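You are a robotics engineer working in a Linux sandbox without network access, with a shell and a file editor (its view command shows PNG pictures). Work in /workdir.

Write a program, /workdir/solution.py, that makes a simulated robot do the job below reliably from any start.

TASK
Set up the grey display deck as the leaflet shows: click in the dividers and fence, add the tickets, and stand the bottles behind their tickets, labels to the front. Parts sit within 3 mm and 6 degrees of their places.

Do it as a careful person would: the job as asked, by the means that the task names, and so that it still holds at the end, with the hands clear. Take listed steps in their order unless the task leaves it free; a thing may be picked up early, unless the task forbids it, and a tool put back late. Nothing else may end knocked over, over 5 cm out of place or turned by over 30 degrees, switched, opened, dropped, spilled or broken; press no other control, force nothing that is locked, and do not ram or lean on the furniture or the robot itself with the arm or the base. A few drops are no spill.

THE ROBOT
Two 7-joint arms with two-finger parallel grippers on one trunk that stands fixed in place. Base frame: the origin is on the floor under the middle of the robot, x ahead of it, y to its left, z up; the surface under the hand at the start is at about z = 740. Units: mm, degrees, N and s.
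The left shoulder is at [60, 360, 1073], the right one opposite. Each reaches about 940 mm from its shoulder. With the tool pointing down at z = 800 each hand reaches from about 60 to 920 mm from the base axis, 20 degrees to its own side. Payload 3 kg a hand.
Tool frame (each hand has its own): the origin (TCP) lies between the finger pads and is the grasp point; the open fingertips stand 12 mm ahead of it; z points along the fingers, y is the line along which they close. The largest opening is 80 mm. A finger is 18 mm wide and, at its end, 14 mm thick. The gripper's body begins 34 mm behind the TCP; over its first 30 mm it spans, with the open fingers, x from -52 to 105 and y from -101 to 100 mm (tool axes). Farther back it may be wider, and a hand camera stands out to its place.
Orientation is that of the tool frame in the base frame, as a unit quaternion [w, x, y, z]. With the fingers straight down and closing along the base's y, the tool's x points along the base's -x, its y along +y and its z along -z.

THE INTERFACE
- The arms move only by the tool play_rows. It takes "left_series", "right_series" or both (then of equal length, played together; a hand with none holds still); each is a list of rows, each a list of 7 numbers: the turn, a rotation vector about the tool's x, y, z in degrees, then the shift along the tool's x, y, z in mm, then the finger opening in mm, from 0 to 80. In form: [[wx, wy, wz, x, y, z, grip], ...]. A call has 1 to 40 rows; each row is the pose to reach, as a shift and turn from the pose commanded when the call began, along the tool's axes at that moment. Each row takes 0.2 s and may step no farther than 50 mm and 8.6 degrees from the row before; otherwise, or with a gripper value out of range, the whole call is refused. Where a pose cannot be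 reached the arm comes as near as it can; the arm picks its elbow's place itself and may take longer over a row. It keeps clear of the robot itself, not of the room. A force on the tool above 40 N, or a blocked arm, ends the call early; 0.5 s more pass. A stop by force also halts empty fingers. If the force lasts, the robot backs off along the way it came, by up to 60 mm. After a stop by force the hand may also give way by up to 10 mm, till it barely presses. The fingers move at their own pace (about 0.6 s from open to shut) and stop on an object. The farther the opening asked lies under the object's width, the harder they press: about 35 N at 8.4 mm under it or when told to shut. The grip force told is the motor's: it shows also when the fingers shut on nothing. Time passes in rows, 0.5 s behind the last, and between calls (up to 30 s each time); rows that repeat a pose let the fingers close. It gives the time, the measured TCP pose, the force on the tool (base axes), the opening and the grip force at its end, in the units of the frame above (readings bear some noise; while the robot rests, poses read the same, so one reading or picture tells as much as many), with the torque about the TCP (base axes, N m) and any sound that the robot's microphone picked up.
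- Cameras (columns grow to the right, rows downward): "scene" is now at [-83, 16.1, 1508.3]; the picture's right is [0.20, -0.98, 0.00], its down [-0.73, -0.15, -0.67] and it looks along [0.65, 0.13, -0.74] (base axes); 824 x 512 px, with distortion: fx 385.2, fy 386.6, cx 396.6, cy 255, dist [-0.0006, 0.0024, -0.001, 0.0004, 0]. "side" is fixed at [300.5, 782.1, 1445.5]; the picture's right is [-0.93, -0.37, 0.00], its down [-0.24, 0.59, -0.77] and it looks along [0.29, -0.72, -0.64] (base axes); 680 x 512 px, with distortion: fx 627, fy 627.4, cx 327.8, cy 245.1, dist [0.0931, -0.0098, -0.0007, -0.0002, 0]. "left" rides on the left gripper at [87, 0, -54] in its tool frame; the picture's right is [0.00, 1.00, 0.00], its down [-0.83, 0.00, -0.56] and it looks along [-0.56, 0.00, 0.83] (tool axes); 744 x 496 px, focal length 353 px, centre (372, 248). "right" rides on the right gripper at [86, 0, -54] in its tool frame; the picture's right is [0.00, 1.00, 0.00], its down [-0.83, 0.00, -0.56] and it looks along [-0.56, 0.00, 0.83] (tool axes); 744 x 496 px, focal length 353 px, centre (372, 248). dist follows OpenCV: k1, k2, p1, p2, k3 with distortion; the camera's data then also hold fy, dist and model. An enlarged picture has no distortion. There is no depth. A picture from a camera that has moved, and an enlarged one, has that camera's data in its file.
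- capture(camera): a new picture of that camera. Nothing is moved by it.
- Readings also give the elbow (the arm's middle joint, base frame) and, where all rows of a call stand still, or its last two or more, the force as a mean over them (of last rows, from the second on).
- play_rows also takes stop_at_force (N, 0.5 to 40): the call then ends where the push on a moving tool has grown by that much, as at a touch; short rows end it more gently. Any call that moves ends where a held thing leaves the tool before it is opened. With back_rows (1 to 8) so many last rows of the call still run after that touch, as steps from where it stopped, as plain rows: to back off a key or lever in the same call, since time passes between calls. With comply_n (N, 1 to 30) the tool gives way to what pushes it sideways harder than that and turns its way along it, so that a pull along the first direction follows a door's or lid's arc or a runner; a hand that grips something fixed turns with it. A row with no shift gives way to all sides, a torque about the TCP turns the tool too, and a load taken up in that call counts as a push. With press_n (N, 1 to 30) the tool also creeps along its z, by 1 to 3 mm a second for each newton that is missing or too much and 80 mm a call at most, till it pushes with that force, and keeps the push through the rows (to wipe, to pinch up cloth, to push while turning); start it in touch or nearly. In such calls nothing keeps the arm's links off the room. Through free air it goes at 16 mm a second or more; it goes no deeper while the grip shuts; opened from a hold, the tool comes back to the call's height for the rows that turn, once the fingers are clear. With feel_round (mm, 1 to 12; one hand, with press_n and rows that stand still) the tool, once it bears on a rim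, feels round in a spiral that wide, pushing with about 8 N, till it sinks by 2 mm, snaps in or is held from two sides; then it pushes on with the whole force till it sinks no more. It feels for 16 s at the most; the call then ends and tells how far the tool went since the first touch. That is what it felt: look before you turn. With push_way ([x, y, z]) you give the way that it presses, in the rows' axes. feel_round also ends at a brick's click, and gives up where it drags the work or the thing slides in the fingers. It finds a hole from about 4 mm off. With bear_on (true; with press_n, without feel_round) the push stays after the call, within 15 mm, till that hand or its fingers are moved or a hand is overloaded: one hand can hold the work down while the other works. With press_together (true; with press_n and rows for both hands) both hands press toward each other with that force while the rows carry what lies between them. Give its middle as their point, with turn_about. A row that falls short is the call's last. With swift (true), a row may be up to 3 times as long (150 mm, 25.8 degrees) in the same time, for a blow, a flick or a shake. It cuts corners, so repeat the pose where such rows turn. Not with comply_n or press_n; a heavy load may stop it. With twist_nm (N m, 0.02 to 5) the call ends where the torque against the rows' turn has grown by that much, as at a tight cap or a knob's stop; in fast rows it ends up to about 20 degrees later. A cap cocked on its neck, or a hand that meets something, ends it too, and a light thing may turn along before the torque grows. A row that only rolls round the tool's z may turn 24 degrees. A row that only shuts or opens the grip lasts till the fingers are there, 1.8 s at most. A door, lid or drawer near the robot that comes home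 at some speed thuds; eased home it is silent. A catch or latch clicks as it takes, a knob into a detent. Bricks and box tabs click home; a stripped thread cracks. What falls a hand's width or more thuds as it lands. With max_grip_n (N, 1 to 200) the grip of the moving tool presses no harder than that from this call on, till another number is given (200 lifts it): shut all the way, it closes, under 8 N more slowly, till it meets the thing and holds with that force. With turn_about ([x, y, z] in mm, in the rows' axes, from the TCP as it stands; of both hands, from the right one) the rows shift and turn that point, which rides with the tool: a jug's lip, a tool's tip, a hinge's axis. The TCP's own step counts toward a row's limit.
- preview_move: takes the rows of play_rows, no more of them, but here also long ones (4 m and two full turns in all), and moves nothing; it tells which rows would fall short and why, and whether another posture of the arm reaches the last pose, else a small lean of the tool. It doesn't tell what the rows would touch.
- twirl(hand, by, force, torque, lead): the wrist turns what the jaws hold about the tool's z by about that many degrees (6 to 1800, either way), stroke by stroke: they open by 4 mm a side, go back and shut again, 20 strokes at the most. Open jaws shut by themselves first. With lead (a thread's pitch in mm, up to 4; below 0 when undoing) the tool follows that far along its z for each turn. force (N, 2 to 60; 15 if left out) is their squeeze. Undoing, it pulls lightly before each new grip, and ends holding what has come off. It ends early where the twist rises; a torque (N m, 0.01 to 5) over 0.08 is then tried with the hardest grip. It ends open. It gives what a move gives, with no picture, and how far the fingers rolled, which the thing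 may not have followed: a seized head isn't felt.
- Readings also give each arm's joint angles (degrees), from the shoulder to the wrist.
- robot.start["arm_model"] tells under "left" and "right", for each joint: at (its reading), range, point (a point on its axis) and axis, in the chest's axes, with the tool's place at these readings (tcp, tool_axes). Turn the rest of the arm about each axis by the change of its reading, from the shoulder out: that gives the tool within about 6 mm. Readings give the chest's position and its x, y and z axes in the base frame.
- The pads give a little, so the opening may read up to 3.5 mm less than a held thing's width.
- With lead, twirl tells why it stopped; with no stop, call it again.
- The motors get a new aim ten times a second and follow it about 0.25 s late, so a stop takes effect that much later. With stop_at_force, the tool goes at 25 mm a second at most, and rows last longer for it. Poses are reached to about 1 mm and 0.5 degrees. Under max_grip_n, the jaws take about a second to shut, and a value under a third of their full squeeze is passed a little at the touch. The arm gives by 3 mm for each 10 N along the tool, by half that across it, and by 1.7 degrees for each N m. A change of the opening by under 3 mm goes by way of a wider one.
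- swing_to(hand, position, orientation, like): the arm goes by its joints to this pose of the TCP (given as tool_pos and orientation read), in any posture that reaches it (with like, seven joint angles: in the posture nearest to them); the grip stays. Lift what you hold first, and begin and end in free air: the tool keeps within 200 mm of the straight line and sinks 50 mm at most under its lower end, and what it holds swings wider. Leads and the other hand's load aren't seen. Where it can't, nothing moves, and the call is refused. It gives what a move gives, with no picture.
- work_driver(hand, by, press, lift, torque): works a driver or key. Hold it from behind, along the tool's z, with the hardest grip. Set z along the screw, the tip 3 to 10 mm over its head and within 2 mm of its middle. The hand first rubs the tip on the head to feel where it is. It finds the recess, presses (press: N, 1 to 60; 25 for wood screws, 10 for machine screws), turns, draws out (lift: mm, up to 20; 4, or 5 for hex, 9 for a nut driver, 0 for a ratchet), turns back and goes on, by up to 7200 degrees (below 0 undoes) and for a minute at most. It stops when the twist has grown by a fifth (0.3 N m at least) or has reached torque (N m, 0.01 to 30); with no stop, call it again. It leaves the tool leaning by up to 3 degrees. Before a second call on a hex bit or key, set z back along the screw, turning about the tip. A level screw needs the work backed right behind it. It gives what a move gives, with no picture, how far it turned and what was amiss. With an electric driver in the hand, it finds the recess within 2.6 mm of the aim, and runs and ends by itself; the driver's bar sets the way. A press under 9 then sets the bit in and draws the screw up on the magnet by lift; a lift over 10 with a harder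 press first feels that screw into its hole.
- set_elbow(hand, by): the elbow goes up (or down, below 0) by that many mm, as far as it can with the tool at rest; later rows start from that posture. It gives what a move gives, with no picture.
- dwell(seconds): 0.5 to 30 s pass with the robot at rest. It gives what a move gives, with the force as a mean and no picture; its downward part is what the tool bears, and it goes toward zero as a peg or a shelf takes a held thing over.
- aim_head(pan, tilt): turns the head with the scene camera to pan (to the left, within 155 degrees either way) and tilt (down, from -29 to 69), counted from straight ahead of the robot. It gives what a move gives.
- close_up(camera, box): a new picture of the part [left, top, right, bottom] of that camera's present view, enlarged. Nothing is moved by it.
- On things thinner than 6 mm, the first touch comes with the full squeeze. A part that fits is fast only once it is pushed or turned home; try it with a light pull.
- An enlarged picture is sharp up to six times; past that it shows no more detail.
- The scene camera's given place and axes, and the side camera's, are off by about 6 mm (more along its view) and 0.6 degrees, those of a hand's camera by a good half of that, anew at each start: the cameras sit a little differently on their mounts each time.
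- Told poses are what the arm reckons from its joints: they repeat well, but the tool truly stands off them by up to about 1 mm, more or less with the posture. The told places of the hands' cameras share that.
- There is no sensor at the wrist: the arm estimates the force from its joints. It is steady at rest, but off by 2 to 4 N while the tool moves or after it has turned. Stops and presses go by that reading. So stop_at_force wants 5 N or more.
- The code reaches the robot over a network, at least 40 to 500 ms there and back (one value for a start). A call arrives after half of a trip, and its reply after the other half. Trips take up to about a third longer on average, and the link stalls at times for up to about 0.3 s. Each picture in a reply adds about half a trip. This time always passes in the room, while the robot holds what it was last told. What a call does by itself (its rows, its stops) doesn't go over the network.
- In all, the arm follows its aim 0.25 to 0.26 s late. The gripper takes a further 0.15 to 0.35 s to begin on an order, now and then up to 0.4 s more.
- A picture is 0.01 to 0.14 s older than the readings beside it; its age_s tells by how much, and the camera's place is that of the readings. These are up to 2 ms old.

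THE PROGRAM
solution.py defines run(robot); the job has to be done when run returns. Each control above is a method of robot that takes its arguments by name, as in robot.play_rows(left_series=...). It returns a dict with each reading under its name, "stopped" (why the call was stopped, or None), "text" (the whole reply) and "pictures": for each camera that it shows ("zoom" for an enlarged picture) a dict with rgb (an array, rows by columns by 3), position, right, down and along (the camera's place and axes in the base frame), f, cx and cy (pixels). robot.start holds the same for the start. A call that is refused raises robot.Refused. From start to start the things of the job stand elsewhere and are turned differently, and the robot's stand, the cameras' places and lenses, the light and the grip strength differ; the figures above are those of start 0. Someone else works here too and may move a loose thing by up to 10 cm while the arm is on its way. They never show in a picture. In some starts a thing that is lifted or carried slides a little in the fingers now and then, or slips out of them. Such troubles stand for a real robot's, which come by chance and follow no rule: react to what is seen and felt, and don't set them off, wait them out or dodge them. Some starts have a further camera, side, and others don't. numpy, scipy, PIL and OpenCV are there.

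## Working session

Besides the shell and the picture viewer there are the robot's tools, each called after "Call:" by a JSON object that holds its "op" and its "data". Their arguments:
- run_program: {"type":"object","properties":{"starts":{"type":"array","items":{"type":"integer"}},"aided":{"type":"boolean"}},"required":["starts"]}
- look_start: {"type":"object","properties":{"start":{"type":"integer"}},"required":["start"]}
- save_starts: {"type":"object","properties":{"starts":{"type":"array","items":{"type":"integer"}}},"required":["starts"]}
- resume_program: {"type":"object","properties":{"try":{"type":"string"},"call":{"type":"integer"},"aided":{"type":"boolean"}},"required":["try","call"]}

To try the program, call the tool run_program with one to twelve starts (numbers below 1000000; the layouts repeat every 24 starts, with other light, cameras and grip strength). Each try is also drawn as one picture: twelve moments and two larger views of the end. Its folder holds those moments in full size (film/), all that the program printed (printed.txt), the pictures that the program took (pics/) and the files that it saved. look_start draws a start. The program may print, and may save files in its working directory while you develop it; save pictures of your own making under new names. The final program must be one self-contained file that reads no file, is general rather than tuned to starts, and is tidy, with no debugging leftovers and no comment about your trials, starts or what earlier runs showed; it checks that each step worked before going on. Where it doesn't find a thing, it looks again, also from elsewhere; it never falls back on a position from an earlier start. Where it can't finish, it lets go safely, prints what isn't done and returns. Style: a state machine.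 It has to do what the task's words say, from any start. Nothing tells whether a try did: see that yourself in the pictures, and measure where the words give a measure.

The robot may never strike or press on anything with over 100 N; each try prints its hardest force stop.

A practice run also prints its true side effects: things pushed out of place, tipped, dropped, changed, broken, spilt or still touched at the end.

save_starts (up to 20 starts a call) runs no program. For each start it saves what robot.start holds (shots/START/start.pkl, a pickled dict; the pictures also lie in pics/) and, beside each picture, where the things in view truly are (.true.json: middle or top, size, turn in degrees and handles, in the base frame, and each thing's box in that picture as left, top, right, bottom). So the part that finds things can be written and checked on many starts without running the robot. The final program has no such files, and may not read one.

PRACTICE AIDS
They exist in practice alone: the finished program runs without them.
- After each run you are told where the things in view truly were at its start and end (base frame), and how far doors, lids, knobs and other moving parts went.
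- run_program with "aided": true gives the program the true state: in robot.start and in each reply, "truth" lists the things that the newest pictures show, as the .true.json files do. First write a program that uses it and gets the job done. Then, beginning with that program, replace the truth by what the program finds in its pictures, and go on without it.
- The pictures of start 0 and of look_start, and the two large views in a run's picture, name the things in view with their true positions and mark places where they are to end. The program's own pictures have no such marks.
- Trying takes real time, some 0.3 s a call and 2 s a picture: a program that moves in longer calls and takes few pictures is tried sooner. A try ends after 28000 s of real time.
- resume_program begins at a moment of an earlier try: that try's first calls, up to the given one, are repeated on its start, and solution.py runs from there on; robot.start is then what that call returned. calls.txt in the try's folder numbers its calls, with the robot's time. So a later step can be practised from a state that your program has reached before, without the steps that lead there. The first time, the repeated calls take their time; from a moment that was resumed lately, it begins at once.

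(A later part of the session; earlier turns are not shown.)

```bash
cd /workdir && mkdir -p bak/12 && cp solution.py bak/12/solution_final.py
```

```text
(no output)
```

Call:
{"op": "run_program", "data": {"starts": [243,244,246,247,248,249]}}

```text
start 243: the program ran to its end; ended at 886 s after 523 calls; force stops 0; side effects: none; picture: runs/036_start243/film.png
truly, at the start (base frame, mm): pine price ticket middle [559.0, 139.0, 759.0], turned -152.0 degrees; small pine disinfectant bottle middle [627.0, 322.0, 762.0], turned -92.0 degrees; small pine disinfectant bottle middle [608.0, 525.0, 763.0], turned -83.0 degrees; whitener price ticket middle [582.0, 55.0, 759.0], turned -80.0 degrees; small fabric whitener bottle middle [648.0, 416.0, 762.0], turned -86.0 degrees; small fabric whitener bottle middle [601.0, -64.0, 762.0], turned -179.0 degrees; rose price ticket middle [598.0, 207.0, 759.0], turned -93.0 degrees; small rose floor cleaner bottle middle [874.0, 481.0, 763.0], turned -173.0 degrees; small rose floor cleaner bottle middle [779.0, 392.0, 811.0], turned 165.0 degrees; lane divider middle [718.0, -14.0, 769.0], turned -95.0 degrees; lane divider middle [726.0, -66.0, 769.0], turned -101.0 degrees; front fence middle [843.0, -148.0, 756.0], turned 24.0 degrees
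truly, at the end (base frame, mm): pine price ticket middle [651.0, 221.0, 769.0], turned -90.0 degrees; small pine disinfectant bottle middle [779.0, 221.0, 829.0], turned -91.0 degrees; small pine disinfectant bottle middle [721.0, 220.0, 829.0], turned -91.0 degrees; whitener price ticket middle [651.0, 150.0, 769.0], turned -90.0 degrees; small fabric whitener bottle middle [721.0, 151.0, 829.0], turned -89.0 degrees; small fabric whitener bottle middle [778.0, 152.0, 829.0], turned -88.0 degrees; rose price ticket middle [651.0, 79.0, 769.0], turned -90.0 degrees; small rose floor cleaner bottle middle [722.0, 80.0, 829.0], turned -91.0 degrees; small rose floor cleaner bottle middle [779.0, 79.0, 829.0], turned -91.0 degrees; lane divider middle [754.0, 186.0, 779.0], turned -90.0 degrees; lane divider middle [754.0, 115.0, 779.0], turned -90.0 degrees; front fence middle [680.0, 150.0, 766.0], turned 90.0 degrees; offer peg middle [610.0, 658.0, 752.0], turned 90.0 degrees
The display is set up.

start 244: the program ran to its end; ended at 767 s after 442 calls; force stops 0; side effects: none; picture: runs/036_start244/film.png
truly, at the start (base frame, mm): pine price ticket middle [523.0, 74.0, 759.0], turned -61.0 degrees; small pine disinfectant bottle middle [621.0, 220.0, 762.0], turned -92.0 degrees; small pine disinfectant bottle middle [622.0, 414.0, 763.0], turned -91.0 degrees; whitener price ticket middle [557.0, -51.0, 759.0], turned -92.0 degrees; small fabric whitener bottle middle [592.0, 325.0, 762.0], turned -85.0 degrees; small fabric whitener bottle middle [454.0, -64.0, 762.0], turned -160.0 degrees; rose price ticket middle [534.0, 146.0, 759.0], turned -151.0 degrees; small rose floor cleaner bottle middle [843.0, 372.0, 763.0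], turned 171.0 degrees; small rose floor cleaner bottle middle [757.0, 243.0, 811.0], turned 44.0 degrees; lane divider middle [645.0, -113.0, 769.0], turned -99.0 degrees; lane divider middle [601.0, -169.0, 769.0], turned -76.0 degrees; front fence middle [704.0, -264.0, 756.0], turned -27.0 degrees; thumb nut middle [680.0, 493.0, 747.0], turned 90.0 degrees; shelf display leaflet middle [915.0, 62.0, 873.0], turned -88.0 degrees
truly, at the end (base frame, mm): pine price ticket middle [601.0, 121.0, 769.0], turned -90.0 degrees; small pine disinfectant bottle middle [729.0, 120.0, 829.0], turned -91.0 degrees; small pine disinfectant bottle middle [673.0, 120.0, 829.0], turned -91.0 degrees; whitener price ticket middle [601.0, 50.0, 769.0], turned -90.0 degrees; small fabric whitener bottle middle [728.0, 51.0, 829.0], turned -90.0 degrees; small fabric whitener bottle middle [673.0, 50.0, 829.0], turned -90.0 degrees; rose price ticket middle [601.0, -20.0, 769.0], turned -90.0 degrees; small rose floor cleaner bottle middle [672.0, -21.0, 829.0], turned -91.0 degrees; small rose floor cleaner bottle middle [729.0, -20.0, 829.0], turned -90.0 degrees; lane divider middle [704.0, 15.0, 779.0], turned -90.0 degrees; lane divider middle [704.0, 86.0, 779.0], turned -90.0 degrees; front fence middle [630.0, 50.0, 766.0], turned 90.0 degrees; offer peg middle [560.0, 558.0, 752.0], turned 90.0 degrees; drink mix name block middle [560.0, 645.0, 756.0], turned -85.0 degrees; offer peg middle [620.0, 558.0, 752.0], turned 90.0 degrees
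The display is set up.

start 246: the program ran to its end; ended at 779 s after 471 calls; force stops 0; side effects: none; picture: runs/036_start246/film.png
truly, at the start (base frame, mm): pine price ticket middle [565.0, 93.0, 759.0], turned -117.0 degrees; small pine disinfectant bottle middle [681.0, 292.0, 762.0], turned -89.0 degrees; small pine disinfectant bottle middle [683.0, 446.0, 763.0], turned -89.0 degrees; whitener price ticket middle [563.0, -5.0, 759.0], turned -81.0 degrees; small fabric whitener bottle middle [676.0, 363.0, 762.0], turned -91.0 degrees; small fabric whitener bottle middle [564.0, -147.0, 762.0], turned -179.0 degrees; rose price ticket middle [514.0, 100.0, 759.0], turned -66.0 degrees; small rose floor cleaner bottle middle [825.0, 419.0, 763.0], turned -172.0 degrees; small rose floor cleaner bottle middle [807.0, 286.0, 811.0], turned 45.0 degrees; lane divider middle [732.0, -61.0, 769.0], turned -91.0 degrees; lane divider middle [779.0, -123.0, 769.0], turned -73.0 degrees; front fence middle [841.0, -202.0, 756.0], turned 12.0 degrees
truly, at the end (base frame, mm): pine price ticket middle [651.0, 171.0, 769.0], turned -90.0 degrees; small pine disinfectant bottle middle [722.0, 171.0, 829.0], turned -89.0 degrees; small pine disinfectant bottle middle [779.0, 170.0, 829.0], turned -90.0 degrees; whitener price ticket middle [651.0, 100.0, 769.0], turned -90.0 degrees; small fabric whitener bottle middle [722.0, 101.0, 829.0], turned -90.0 degrees; small fabric whitener bottle middle [779.0, 101.0, 829.0], turned -89.0 degrees; rose price ticket middle [651.0, 30.0, 769.0], turned -90.0 degrees; small rose floor cleaner bottle middle [721.0, 30.0, 829.0], turned -91.0 degrees; small rose floor cleaner bottle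 middle [780.0, 30.0, 829.0], turned -91.0 degrees; lane divider middle [755.0, 135.0, 779.0], turned -90.0 degrees; lane divider middle [755.0, 65.0, 779.0], turned -90.0 degrees; front fence middle [680.0, 100.0, 766.0], turned 90.0 degrees; offer peg middle [610.0, 608.0, 752.0], turned 90.0 degrees
The display is set up.

start 247: the program ran to its end; ended at 1045 s after 558 calls; force stops 0; side effects: none; picture: runs/036_start247/film.png
truly, at the start (base frame, mm): pine price ticket middle [559.0, 40.0, 759.0], turned -72.0 degrees; small pine disinfectant bottle middle [681.0, 293.0, 762.0], turned -89.0 degrees; small pine disinfectant bottle middle [655.0, 450.0, 763.0], turned -97.0 degrees; whitener price ticket middle [600.0, 80.0, 759.0], turned -81.0 degrees; small fabric whitener bottle middle [675.0, 364.0, 762.0], turned -91.0 degrees; small fabric whitener bottle middle [546.0, -117.0, 762.0], turned 162.0 degrees; rose price ticket middle [555.0, 170.0, 759.0], turned 140.0 degrees; small rose floor cleaner bottle middle [893.0, 424.0, 763.0], turned -156.0 degrees; small rose floor cleaner bottle middle [803.0, 283.0, 811.0], turned 44.0 degrees; lane divider middle [776.0, -72.0, 769.0], turned -102.0 degrees; lane divider middle [722.0, -115.0, 769.0], turned -92.0 degrees; front fence middle [762.0, -189.0, 756.0], turned 20.0 degrees
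truly, at the end (base frame, mm): pine price ticket middle [651.0, 171.0, 769.0], turned -90.0 degrees; small pine disinfectant bottle middle [723.0, 172.0, 829.0], turned -90.0 degrees; small pine disinfectant bottle middle [779.0, 170.0, 829.0], turned -91.0 degrees; whitener price ticket middle [651.0, 100.0, 769.0], turned -90.0 degrees; small fabric whitener bottle middle [721.0, 100.0, 829.0], turned -90.0 degrees; small fabric whitener bottle middle [780.0, 101.0, 829.0], turned -89.0 degrees; rose price ticket middle [651.0, 30.0, 769.0], turned -90.0 degrees; small rose floor cleaner bottle middle [722.0, 30.0, 829.0], turned -90.0 degrees; small rose floor cleaner bottle middle [779.0, 29.0, 829.0], turned -91.0 degrees; lane divider middle [754.0, 136.0, 779.0], turned -90.0 degrees; lane divider middle [754.0, 65.0, 779.0], turned -90.0 degrees; front fence middle [680.0, 100.0, 766.0], turned 90.0 degrees; offer peg middle [610.0, 608.0, 752.0], turned 90.0 degrees
The display is set up.

start 248: the program ran to its end; ended at 805 s after 460 calls; force stops 0; side effects: none; picture: runs/036_start248/film.png
truly, at the start (base frame, mm): pine price ticket middle [592.0, 86.0, 759.0], turned -67.0 degrees; small pine disinfectant bottle middle [668.0, 234.0, 762.0], turned -86.0 degrees; small pine disinfectant bottle middle [656.0, 413.0, 763.0], turned -105.0 degrees; whitener price ticket middle [583.0, -68.0, 759.0], turned -74.0 degrees; small fabric whitener bottle middle [676.0, 313.0, 762.0], turned -91.0 degrees; small fabric whitener bottle middle [490.0, -64.0, 762.0], turned 148.0 degrees; rose price ticket middle [617.0, 157.0, 759.0], turned 125.0 degrees; small rose floor cleaner bottle middle [808.0, 385.0, 763.0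], turned 170.0 degrees; small rose floor cleaner bottle middle [801.0, 226.0, 811.0], turned 49.0 degrees; lane divider middle [696.0, -109.0, 769.0], turned -111.0 degrees; lane divider middle [777.0, -161.0, 769.0], turned -88.0 degrees; front fence middle [763.0, -224.0, 756.0], turned 9.0 degrees; thumb nut middle [730.0, 493.0, 747.0], turned 90.0 degrees; shelf display leaflet middle [957.0, 64.0, 873.0], turned -91.0 degrees; offer peg middle [610.0, 558.0, 752.0], turned 90.0 degrees; offer peg middle [670.0, 558.0, 752.0], turned 90.0 degrees
truly, at the end (base frame, mm): pine price ticket middle [651.0, 120.0, 769.0], turned -90.0 degrees; small pine disinfectant bottle middle [779.0, 121.0, 829.0], turned -90.0 degrees; small pine disinfectant bottle middle [722.0, 120.0, 829.0], turned -90.0 degrees; whitener price ticket middle [651.0, 50.0, 769.0], turned -90.0 degrees; small fabric whitener bottle middle [779.0, 51.0, 829.0], turned -88.0 degrees; small fabric whitener bottle middle [722.0, 49.0, 829.0], turned -90.0 degrees; rose price ticket middle [651.0, -20.0, 769.0], turned -90.0 degrees; small rose floor cleaner bottle middle [723.0, -20.0, 829.0], turned -90.0 degrees; small rose floor cleaner bottle middle [779.0, -21.0, 829.0], turned -89.0 degrees; lane divider middle [755.0, 15.0, 779.0], turned -90.0 degrees; lane divider middle [755.0, 85.0, 779.0], turned -90.0 degrees; front fence middle [680.0, 50.0, 766.0], turned 90.0 degrees; offer peg middle [610.0, 558.0, 752.0], turned 90.0 degrees; drink mix name block middle [610.0, 645.0, 756.0], turned -85.0 degrees
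The display is set up.

start 249: the program ran to its end; ended at 1131 s after 618 calls; force stops 0; side effects: none; picture: runs/036_start249/film.png
truly, at the start (base frame, mm): pine price ticket middle [546.0, 42.0, 759.0], turned -98.0 degrees; small pine disinfectant bottle middle [625.0, 235.0, 762.0], turned -94.0 degrees; small pine disinfectant bottle middle [587.0, 417.0, 763.0], turned -88.0 degrees; whitener price ticket middle [560.0, -19.0, 759.0], turned 149.0 degrees; small fabric whitener bottle middle [636.0, 325.0, 762.0], turned -84.0 degrees; small fabric whitener bottle middle [489.0, -144.0, 762.0], turned 151.0 degrees; rose price ticket middle [563.0, 137.0, 759.0], turned 136.0 degrees; small rose floor cleaner bottle middle [832.0, 357.0, 763.0], turned 178.0 degrees; small rose floor cleaner bottle middle [755.0, 235.0, 811.0], turned 40.0 degrees; lane divider middle [677.0, -113.0, 769.0], turned -90.0 degrees; lane divider middle [690.0, -171.0, 769.0], turned -109.0 degrees; front fence middle [610.0, -253.0, 756.0], turned -2.0 degrees; offer peg middle [560.0, 558.0, 752.0], turned 90.0 degrees; thumb nut middle [680.0, 493.0, 747.0], turned 90.0 degrees
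truly, at the end (base frame, mm): pine price ticket middle [601.0, 121.0, 769.0], turned -90.0 degrees; small pine disinfectant bottle middle [672.0, 120.0, 829.0], turned -90.0 degrees; small pine disinfectant bottle middle [729.0, 121.0, 829.0], turned -91.0 degrees; whitener price ticket middle [601.0, 50.0, 769.0], turned -90.0 degrees; small fabric whitener bottle middle [728.0, 51.0, 829.0], turned -89.0 degrees; small fabric whitener bottle middle [671.0, 51.0, 829.0], turned -89.0 degrees; rose price ticket middle [601.0, -20.0, 769.0], turned -90.0 degrees; small rose floor cleaner bottle middle [672.0, -20.0, 829.0], turned -90.0 degrees; small rose floor cleaner bottle middle [729.0, -20.0, 829.0], turned -89.0 degrees; lane divider middle [705.0, 85.0, 779.0], turned -90.0 degrees; lane divider middle [705.0, 15.0, 779.0], turned -90.0 degrees; front fence middle [630.0, 50.0, 766.0], turned -90.0 degrees; offer peg middle [560.0, 558.0, 752.0], turned 90.0 degrees; drink mix name block middle [560.0, 645.0, 756.0], turned -85.0 degrees; offer peg middle [620.0, 558.0, 752.0], turned 90.0 degrees
The display is set up.
```

View /workdir/runs/036_start249/film.png

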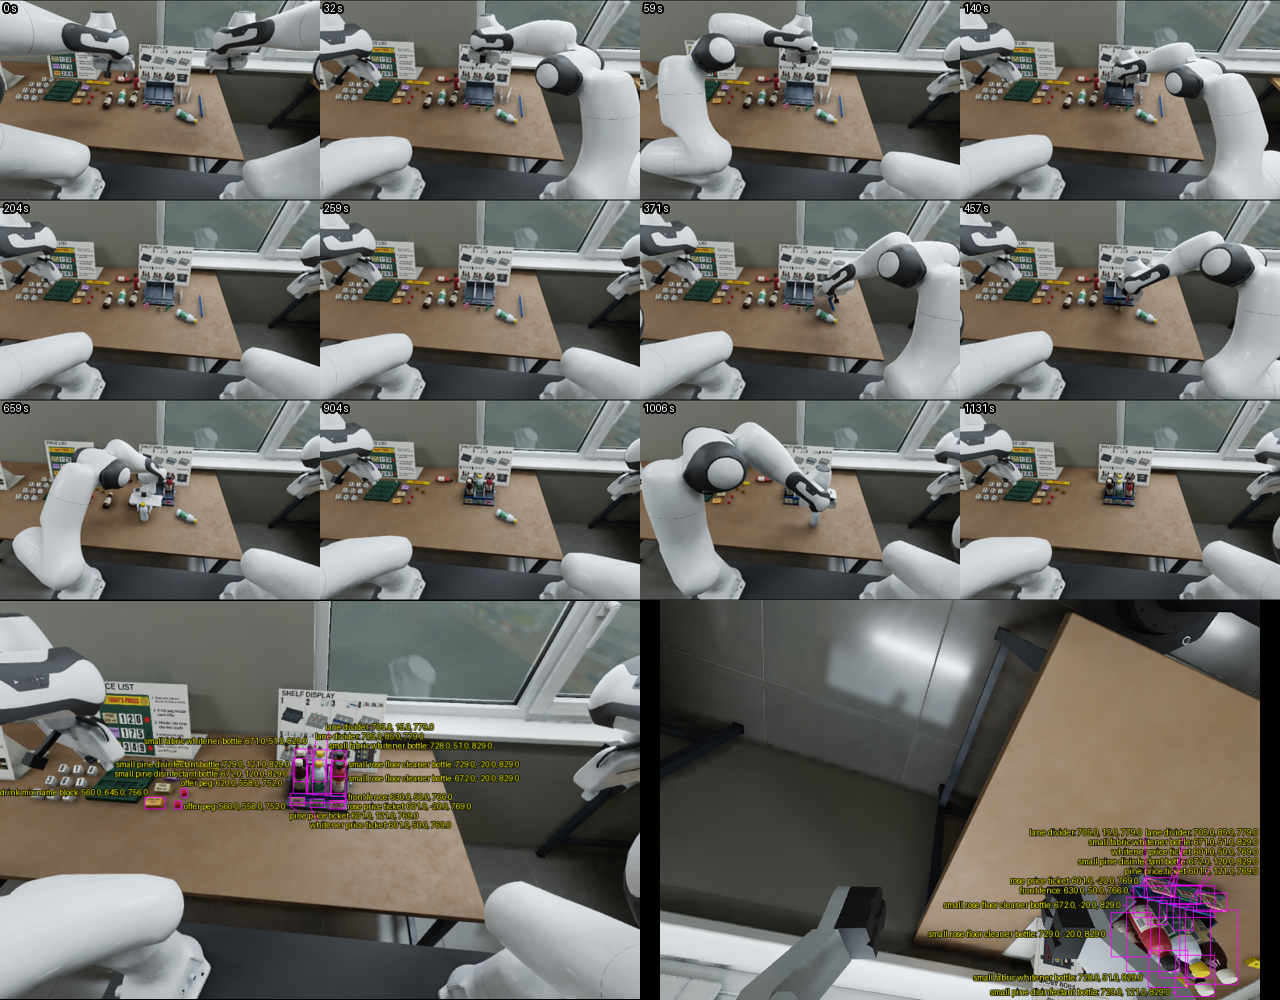

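```bash
cd /workdir; for d in runs/036_*; do echo $d; cat $d/printed.txt; grep -ci "slip\|left the\|thud" $d/calls.txt; done; head -5 runs/036_start249/calls.txt
```

```text
runs/036_start243
The display is set up.
0
runs/036_start244
The display is set up.
0
runs/036_start246
The display is set up.
0
runs/036_start247
The display is set up.
0
runs/036_start248
The display is set up.
0
runs/036_start249
The display is set up.
0
1 3.0 s play_rows
2 6.3 s play_rows
3 6.5 s capture
4 12.1 s close_up
5 12.3 s close_up
```

Call:
{"op": "run_program", "data": {"starts": [250,251,252,253,254,255]}}

```text
start 250: the program ran to its end; ended at 973 s after 563 calls; force stops 0; side effects: none; picture: runs/037_start250/film.png
truly, at the start (base frame, mm): pine price ticket middle [590.0, -76.0, 759.0], turned -65.0 degrees; small pine disinfectant bottle middle [681.0, 142.0, 762.0], turned -89.0 degrees; small pine disinfectant bottle middle [668.0, 315.0, 763.0], turned -92.0 degrees; whitener price ticket middle [595.0, -149.0, 759.0], turned -105.0 degrees; small fabric whitener bottle middle [682.0, 222.0, 762.0], turned -97.0 degrees; small fabric whitener bottle middle [511.0, -159.0, 762.0], turned -174.0 degrees; rose price ticket middle [554.0, 1.0, 759.0], turned -161.0 degrees; small rose floor cleaner bottle middle [900.0, 260.0, 763.0], turned 169.0 degrees; small rose floor cleaner bottle middle [806.0, 151.0, 811.0], turned 42.0 degrees; lane divider middle [689.0, -218.0, 769.0], turned -114.0 degrees; lane divider middle [751.0, -287.0, 769.0], turned -91.0 degrees; front fence middle [703.0, -322.0, 756.0], turned 3.0 degrees; offer peg middle [610.0, 458.0, 752.0], turned 90.0 degrees; thumb nut middle [730.0, 393.0, 747.0], turned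 90.0 degrees; offer peg middle [670.0, 458.0, 752.0], turned 90.0 degrees
truly, at the end (base frame, mm): pine price ticket middle [651.0, 20.0, 769.0], turned -90.0 degrees; small pine disinfectant bottle middle [723.0, 21.0, 829.0], turned -90.0 degrees; small pine disinfectant bottle middle [779.0, 21.0, 829.0], turned -90.0 degrees; whitener price ticket middle [651.0, -50.0, 769.0], turned -90.0 degrees; small fabric whitener bottle middle [722.0, -50.0, 829.0], turned -90.0 degrees; small fabric whitener bottle middle [779.0, -51.0, 829.0], turned -90.0 degrees; rose price ticket middle [651.0, -120.0, 769.0], turned -90.0 degrees; small rose floor cleaner bottle middle [721.0, -120.0, 829.0], turned -90.0 degrees; small rose floor cleaner bottle middle [778.0, -121.0, 829.0], turned -90.0 degrees; lane divider middle [755.0, -15.0, 779.0], turned -90.0 degrees; lane divider middle [755.0, -85.0, 779.0], turned -90.0 degrees; front fence middle [680.0, -50.0, 766.0], turned 90.0 degrees; drink mix name block middle [610.0, 545.0, 756.0], turned -85.0 degrees; offer peg middle [610.0, 458.0, 752.0], turned 90.0 degrees
The display is set up.

start 251: the program ran to its end; ended at 887 s after 501 calls; force stops 0; side effects: none; picture: runs/037_start251/film.png
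truly, at the start (base frame, mm): pine price ticket middle [524.0, 136.0, 759.0], turned -95.0 degrees; small pine disinfectant bottle middle [570.0, 279.0, 762.0], turned -95.0 degrees; small pine disinfectant bottle middle [620.0, 458.0, 763.0], turned -89.0 degrees; whitener price ticket middle [539.0, 27.0, 759.0], turned -34.0 degrees; small fabric whitener bottle middle [619.0, 368.0, 762.0], turned -90.0 degrees; small fabric whitener bottle middle [461.0, -41.0, 762.0], turned -177.0 degrees; rose price ticket middle [480.0, 191.0, 759.0], turned 0.0 degrees; small rose floor cleaner bottle middle [845.0, 425.0, 763.0], turned -156.0 degrees; small rose floor cleaner bottle middle [719.0, 286.0, 811.0], turned 55.0 degrees; lane divider middle [647.0, -69.0, 769.0], turned -116.0 degrees; lane divider middle [737.0, -136.0, 769.0], turned -92.0 degrees; front fence middle [738.0, -208.0, 756.0], turned -26.0 degrees; offer peg middle [560.0, 608.0, 752.0], turned 90.0 degrees; thumb nut middle [680.0, 543.0, 747.0], turned 90.0 degrees; offer peg middle [620.0, 608.0, 752.0], turned 90.0 degrees
truly, at the end (base frame, mm): pine price ticket middle [601.0, 171.0, 769.0], turned -90.0 degrees; small pine disinfectant bottle middle [729.0, 172.0, 829.0], turned -89.0 degrees; small pine disinfectant bottle middle [672.0, 171.0, 829.0], turned -90.0 degrees; whitener price ticket middle [601.0, 101.0, 769.0], turned -90.0 degrees; small fabric whitener bottle middle [728.0, 100.0, 829.0], turned -89.0 degrees; small fabric whitener bottle middle [673.0, 101.0, 829.0], turned -89.0 degrees; rose price ticket middle [601.0, 30.0, 769.0], turned -90.0 degrees; small rose floor cleaner bottle middle [672.0, 29.0, 829.0], turned -90.0 degrees; small rose floor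 cleaner bottle middle [730.0, 30.0, 829.0], turned -91.0 degrees; lane divider middle [704.0, 136.0, 779.0], turned -90.0 degrees; lane divider middle [704.0, 65.0, 779.0], turned -90.0 degrees; front fence middle [630.0, 100.0, 766.0], turned 90.0 degrees; offer peg middle [560.0, 608.0, 752.0], turned 90.0 degrees; drink mix name block middle [560.0, 695.0, 756.0], turned -85.0 degrees; offer peg middle [620.0, 608.0, 752.0], turned 90.0 degrees
The display is set up.

start 252: the program ran to its end; ended at 836 s after 472 calls; force stops 0; side effects: none; picture: runs/037_start252/film.png
truly, at the start (base frame, mm): pine price ticket middle [522.0, 9.0, 759.0], turned -63.0 degrees; small pine disinfectant bottle middle [601.0, 184.0, 762.0], turned -84.0 degrees; small pine disinfectant bottle middle [620.0, 351.0, 763.0], turned -97.0 degrees; whitener price ticket middle [563.0, -114.0, 759.0], turned -150.0 degrees; small fabric whitener bottle middle [626.0, 263.0, 762.0], turned -91.0 degrees; small fabric whitener bottle middle [448.0, -127.0, 762.0], turned -164.0 degrees; rose price ticket middle [510.0, 99.0, 759.0], turned -80.0 degrees; small rose floor cleaner bottle middle [857.0, 316.0, 763.0], turned 157.0 degrees; small rose floor cleaner bottle middle [755.0, 185.0, 811.0], turned 40.0 degrees; lane divider middle [721.0, -169.0, 769.0], turned -85.0 degrees; lane divider middle [624.0, -238.0, 769.0], turned -92.0 degrees; front fence middle [769.0, -302.0, 756.0], turned 6.0 degrees; thumb nut middle [680.0, 443.0, 747.0], turned 90.0 degrees; offer peg middle [560.0, 508.0, 752.0], turned 90.0 degrees
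truly, at the end (base frame, mm): pine price ticket middle [601.0, 71.0, 769.0], turned -90.0 degrees; small pine disinfectant bottle middle [729.0, 71.0, 829.0], turned -90.0 degrees; small pine disinfectant bottle middle [670.0, 71.0, 829.0], turned -90.0 degrees; whitener price ticket middle [601.0, 0.0, 769.0], turned -90.0 degrees; small fabric whitener bottle middle [729.0, 1.0, 829.0], turned -91.0 degrees; small fabric whitener bottle middle [671.0, 0.0, 829.0], turned -91.0 degrees; rose price ticket middle [601.0, -70.0, 769.0], turned -90.0 degrees; small rose floor cleaner bottle middle [671.0, -70.0, 829.0], turned -89.0 degrees; small rose floor cleaner bottle middle [730.0, -70.0, 829.0], turned -90.0 degrees; lane divider middle [705.0, -35.0, 779.0], turned -90.0 degrees; lane divider middle [705.0, 35.0, 779.0], turned -90.0 degrees; front fence middle [630.0, 0.0, 766.0], turned 90.0 degrees; offer peg middle [560.0, 508.0, 752.0], turned 90.0 degrees; drink mix name block middle [560.0, 595.0, 756.0], turned -85.0 degrees; offer peg middle [620.0, 508.0, 752.0], turned 90.0 degrees; pine name block middle [632.0, 595.0, 756.0], turned -88.0 degrees
The display is set up.

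start 253: the program ran to its end; ended at 993 s after 471 calls; force stops 0; side effects: none; picture: runs/037_start253/film.png
truly, at the start (base frame, mm): pine price ticket middle [569.0, 82.0, 759.0], turned -77.0 degrees; small pine disinfectant bottle middle [681.0, 193.0, 762.0], turned -89.0 degrees; small pine disinfectant bottle middle [669.0, 380.0, 763.0], turned -87.0 degrees; whitener price ticket middle [545.0, -46.0, 759.0], turned 26.0 degrees; small fabric whitener bottle middle [670.0, 276.0, 762.0], turned -95.0 degrees; small fabric whitener bottle middle [487.0, -166.0, 762.0], turned 156.0 degrees; rose price ticket middle [535.0, 13.0, 759.0], turned 75.0 degrees; small rose floor cleaner bottle middle [820.0, 309.0, 763.0], turned 174.0 degrees; small rose floor cleaner bottle middle [805.0, 185.0, 811.0], turned 40.0 degrees; lane divider middle [760.0, -157.0, 769.0], turned -92.0 degrees; lane divider middle [620.0, -193.0, 769.0], turned -119.0 degrees; front fence middle [728.0, -267.0, 756.0], turned 3.0 degrees; thumb nut middle [730.0, 443.0, 747.0], turned 90.0 degrees; offer peg middle [610.0, 508.0, 752.0], turned 90.0 degrees; offer peg middle [670.0, 508.0, 752.0], turned 90.0 degrees; thumb nut middle [760.0, 505.0, 747.0], turned 90.0 degrees
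truly, at the end (base frame, mm): pine price ticket middle [651.0, 71.0, 769.0], turned -90.0 degrees; small pine disinfectant bottle middle [723.0, 71.0, 829.0], turned -90.0 degrees; small pine disinfectant bottle middle [778.0, 71.0, 829.0], turned -90.0 degrees; whitener price ticket middle [651.0, 0.0, 769.0], turned -90.0 degrees; small fabric whitener bottle middle [779.0, 1.0, 829.0], turned -89.0 degrees; small fabric whitener bottle middle [722.0, 1.0, 829.0], turned -89.0 degrees; rose price ticket middle [651.0, -71.0, 769.0], turned -90.0 degrees; small rose floor cleaner bottle middle [722.0, -71.0, 829.0], turned -89.0 degrees; small rose floor cleaner bottle middle [779.0, -70.0, 829.0], turned -90.0 degrees; lane divider middle [755.0, -35.0, 779.0], turned -90.0 degrees; lane divider middle [754.0, 36.0, 779.0], turned -90.0 degrees; front fence middle [680.0, 0.0, 766.0], turned 90.0 degrees; offer peg middle [610.0, 508.0, 752.0], turned 90.0 degrees; drink mix name block middle [610.0, 595.0, 756.0], turned -85.0 degrees
The display is set up.

start 254: the program ran to its end; ended at 832 s after 505 calls; force stops 0; side effects: none; picture: runs/037_start254/film.png
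truly, at the start (base frame, mm): pine price ticket middle [591.0, 60.0, 759.0], turned 35.0 degrees; small pine disinfectant bottle middle [726.0, 231.0, 762.0], turned -88.0 degrees; small pine disinfectant bottle middle [739.0, 422.0, 763.0], turned -84.0 degrees; whitener price ticket middle [630.0, 111.0, 759.0], turned -164.0 degrees; small fabric whitener bottle middle [639.0, 331.0, 762.0], turned -92.0 degrees; small fabric whitener bottle middle [611.0, -175.0, 762.0], turned -171.0 degrees; rose price ticket middle [636.0, 152.0, 759.0], turned -172.0 degrees; small rose floor cleaner bottle middle [885.0, 386.0, 763.0], turned 172.0 degrees; small rose floor cleaner bottle middle [851.0, 249.0, 811.0], turned 41.0 degrees; lane divider middle [805.0, -114.0, 769.0], turned -85.0 degrees; lane divider middle [805.0, -183.0, 769.0], turned -106.0 degrees; front fence middle [853.0, -264.0, 756.0], turned -22.0 degrees
truly, at the end (base frame, mm): pine price ticket middle [701.0, 121.0, 769.0], turned -90.0 degrees; small pine disinfectant bottle middle [773.0, 121.0, 829.0], turned -90.0 degrees; small pine disinfectant bottle middle [828.0, 122.0, 829.0], turned -90.0 degrees; whitener price ticket middle [701.0, 50.0, 769.0], turned -90.0 degrees; small fabric whitener bottle middle [827.0, 51.0, 829.0], turned -88.0 degrees; small fabric whitener bottle middle [773.0, 51.0, 829.0], turned -90.0 degrees; rose price ticket middle [701.0, -21.0, 769.0], turned -90.0 degrees; small rose floor cleaner bottle middle [772.0, -20.0, 829.0], turned -91.0 degrees; small rose floor cleaner bottle middle [829.0, -21.0, 829.0], turned -92.0 degrees; lane divider middle [804.0, 15.0, 779.0], turned -90.0 degrees; lane divider middle [804.0, 86.0, 779.0], turned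 -90.0 degrees; front fence middle [730.0, 50.0, 766.0], turned 90.0 degrees
The display is set up.

start 255: the program ran to its end; ended at 1001 s after 463 calls; force stops 0; side effects: none; picture: runs/037_start255/film.png
truly, at the start (base frame, mm): pine price ticket middle [554.0, 48.0, 759.0], turned -71.0 degrees; small pine disinfectant bottle middle [614.0, 240.0, 762.0], turned -94.0 degrees; small pine disinfectant bottle middle [548.0, 412.0, 763.0], turned -107.0 degrees; whitener price ticket middle [559.0, -102.0, 759.0], turned -101.0 degrees; small fabric whitener bottle middle [626.0, 314.0, 762.0], turned -91.0 degrees; small fabric whitener bottle middle [461.0, -56.0, 762.0], turned 149.0 degrees; rose price ticket middle [516.0, 90.0, 759.0], turned -89.0 degrees; small rose floor cleaner bottle middle [805.0, 369.0, 763.0], turned -174.0 degrees; small rose floor cleaner bottle middle [755.0, 235.0, 811.0], turned 40.0 degrees; lane divider middle [691.0, -123.0, 769.0], turned -111.0 degrees; lane divider middle [722.0, -188.0, 769.0], turned -95.0 degrees; front fence middle [763.0, -253.0, 756.0], turned -19.0 degrees; shelf display leaflet middle [913.0, 58.0, 873.0], turned -92.0 degrees; thumb nut middle [680.0, 493.0, 747.0], turned 90.0 degrees
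truly, at the end (base frame, mm): pine price ticket middle [601.0, 121.0, 769.0], turned -90.0 degrees; small pine disinfectant bottle middle [672.0, 121.0, 829.0], turned -89.0 degrees; small pine disinfectant bottle middle [729.0, 121.0, 829.0], turned -90.0 degrees; whitener price ticket middle [601.0, 50.0, 769.0], turned -90.0 degrees; small fabric whitener bottle middle [672.0, 50.0, 829.0], turned -90.0 degrees; small fabric whitener bottle middle [729.0, 50.0, 829.0], turned -89.0 degrees; rose price ticket middle [601.0, -20.0, 769.0], turned -90.0 degrees; small rose floor cleaner bottle middle [671.0, -20.0, 829.0], turned -90.0 degrees; small rose floor cleaner bottle middle [730.0, -20.0, 829.0], turned -90.0 degrees; lane divider middle [704.0, 15.0, 779.0], turned -90.0 degrees; lane divider middle [704.0, 86.0, 779.0], turned -90.0 degrees; front fence middle [630.0, 50.0, 766.0], turned 90.0 degrees; offer peg middle [560.0, 558.0, 752.0], turned 90.0 degrees; drink mix name block middle [560.0, 645.0, 756.0], turned -85.0 degrees; offer peg middle [620.0, 558.0, 752.0], turned 90.0 degrees
The display is set up.
```

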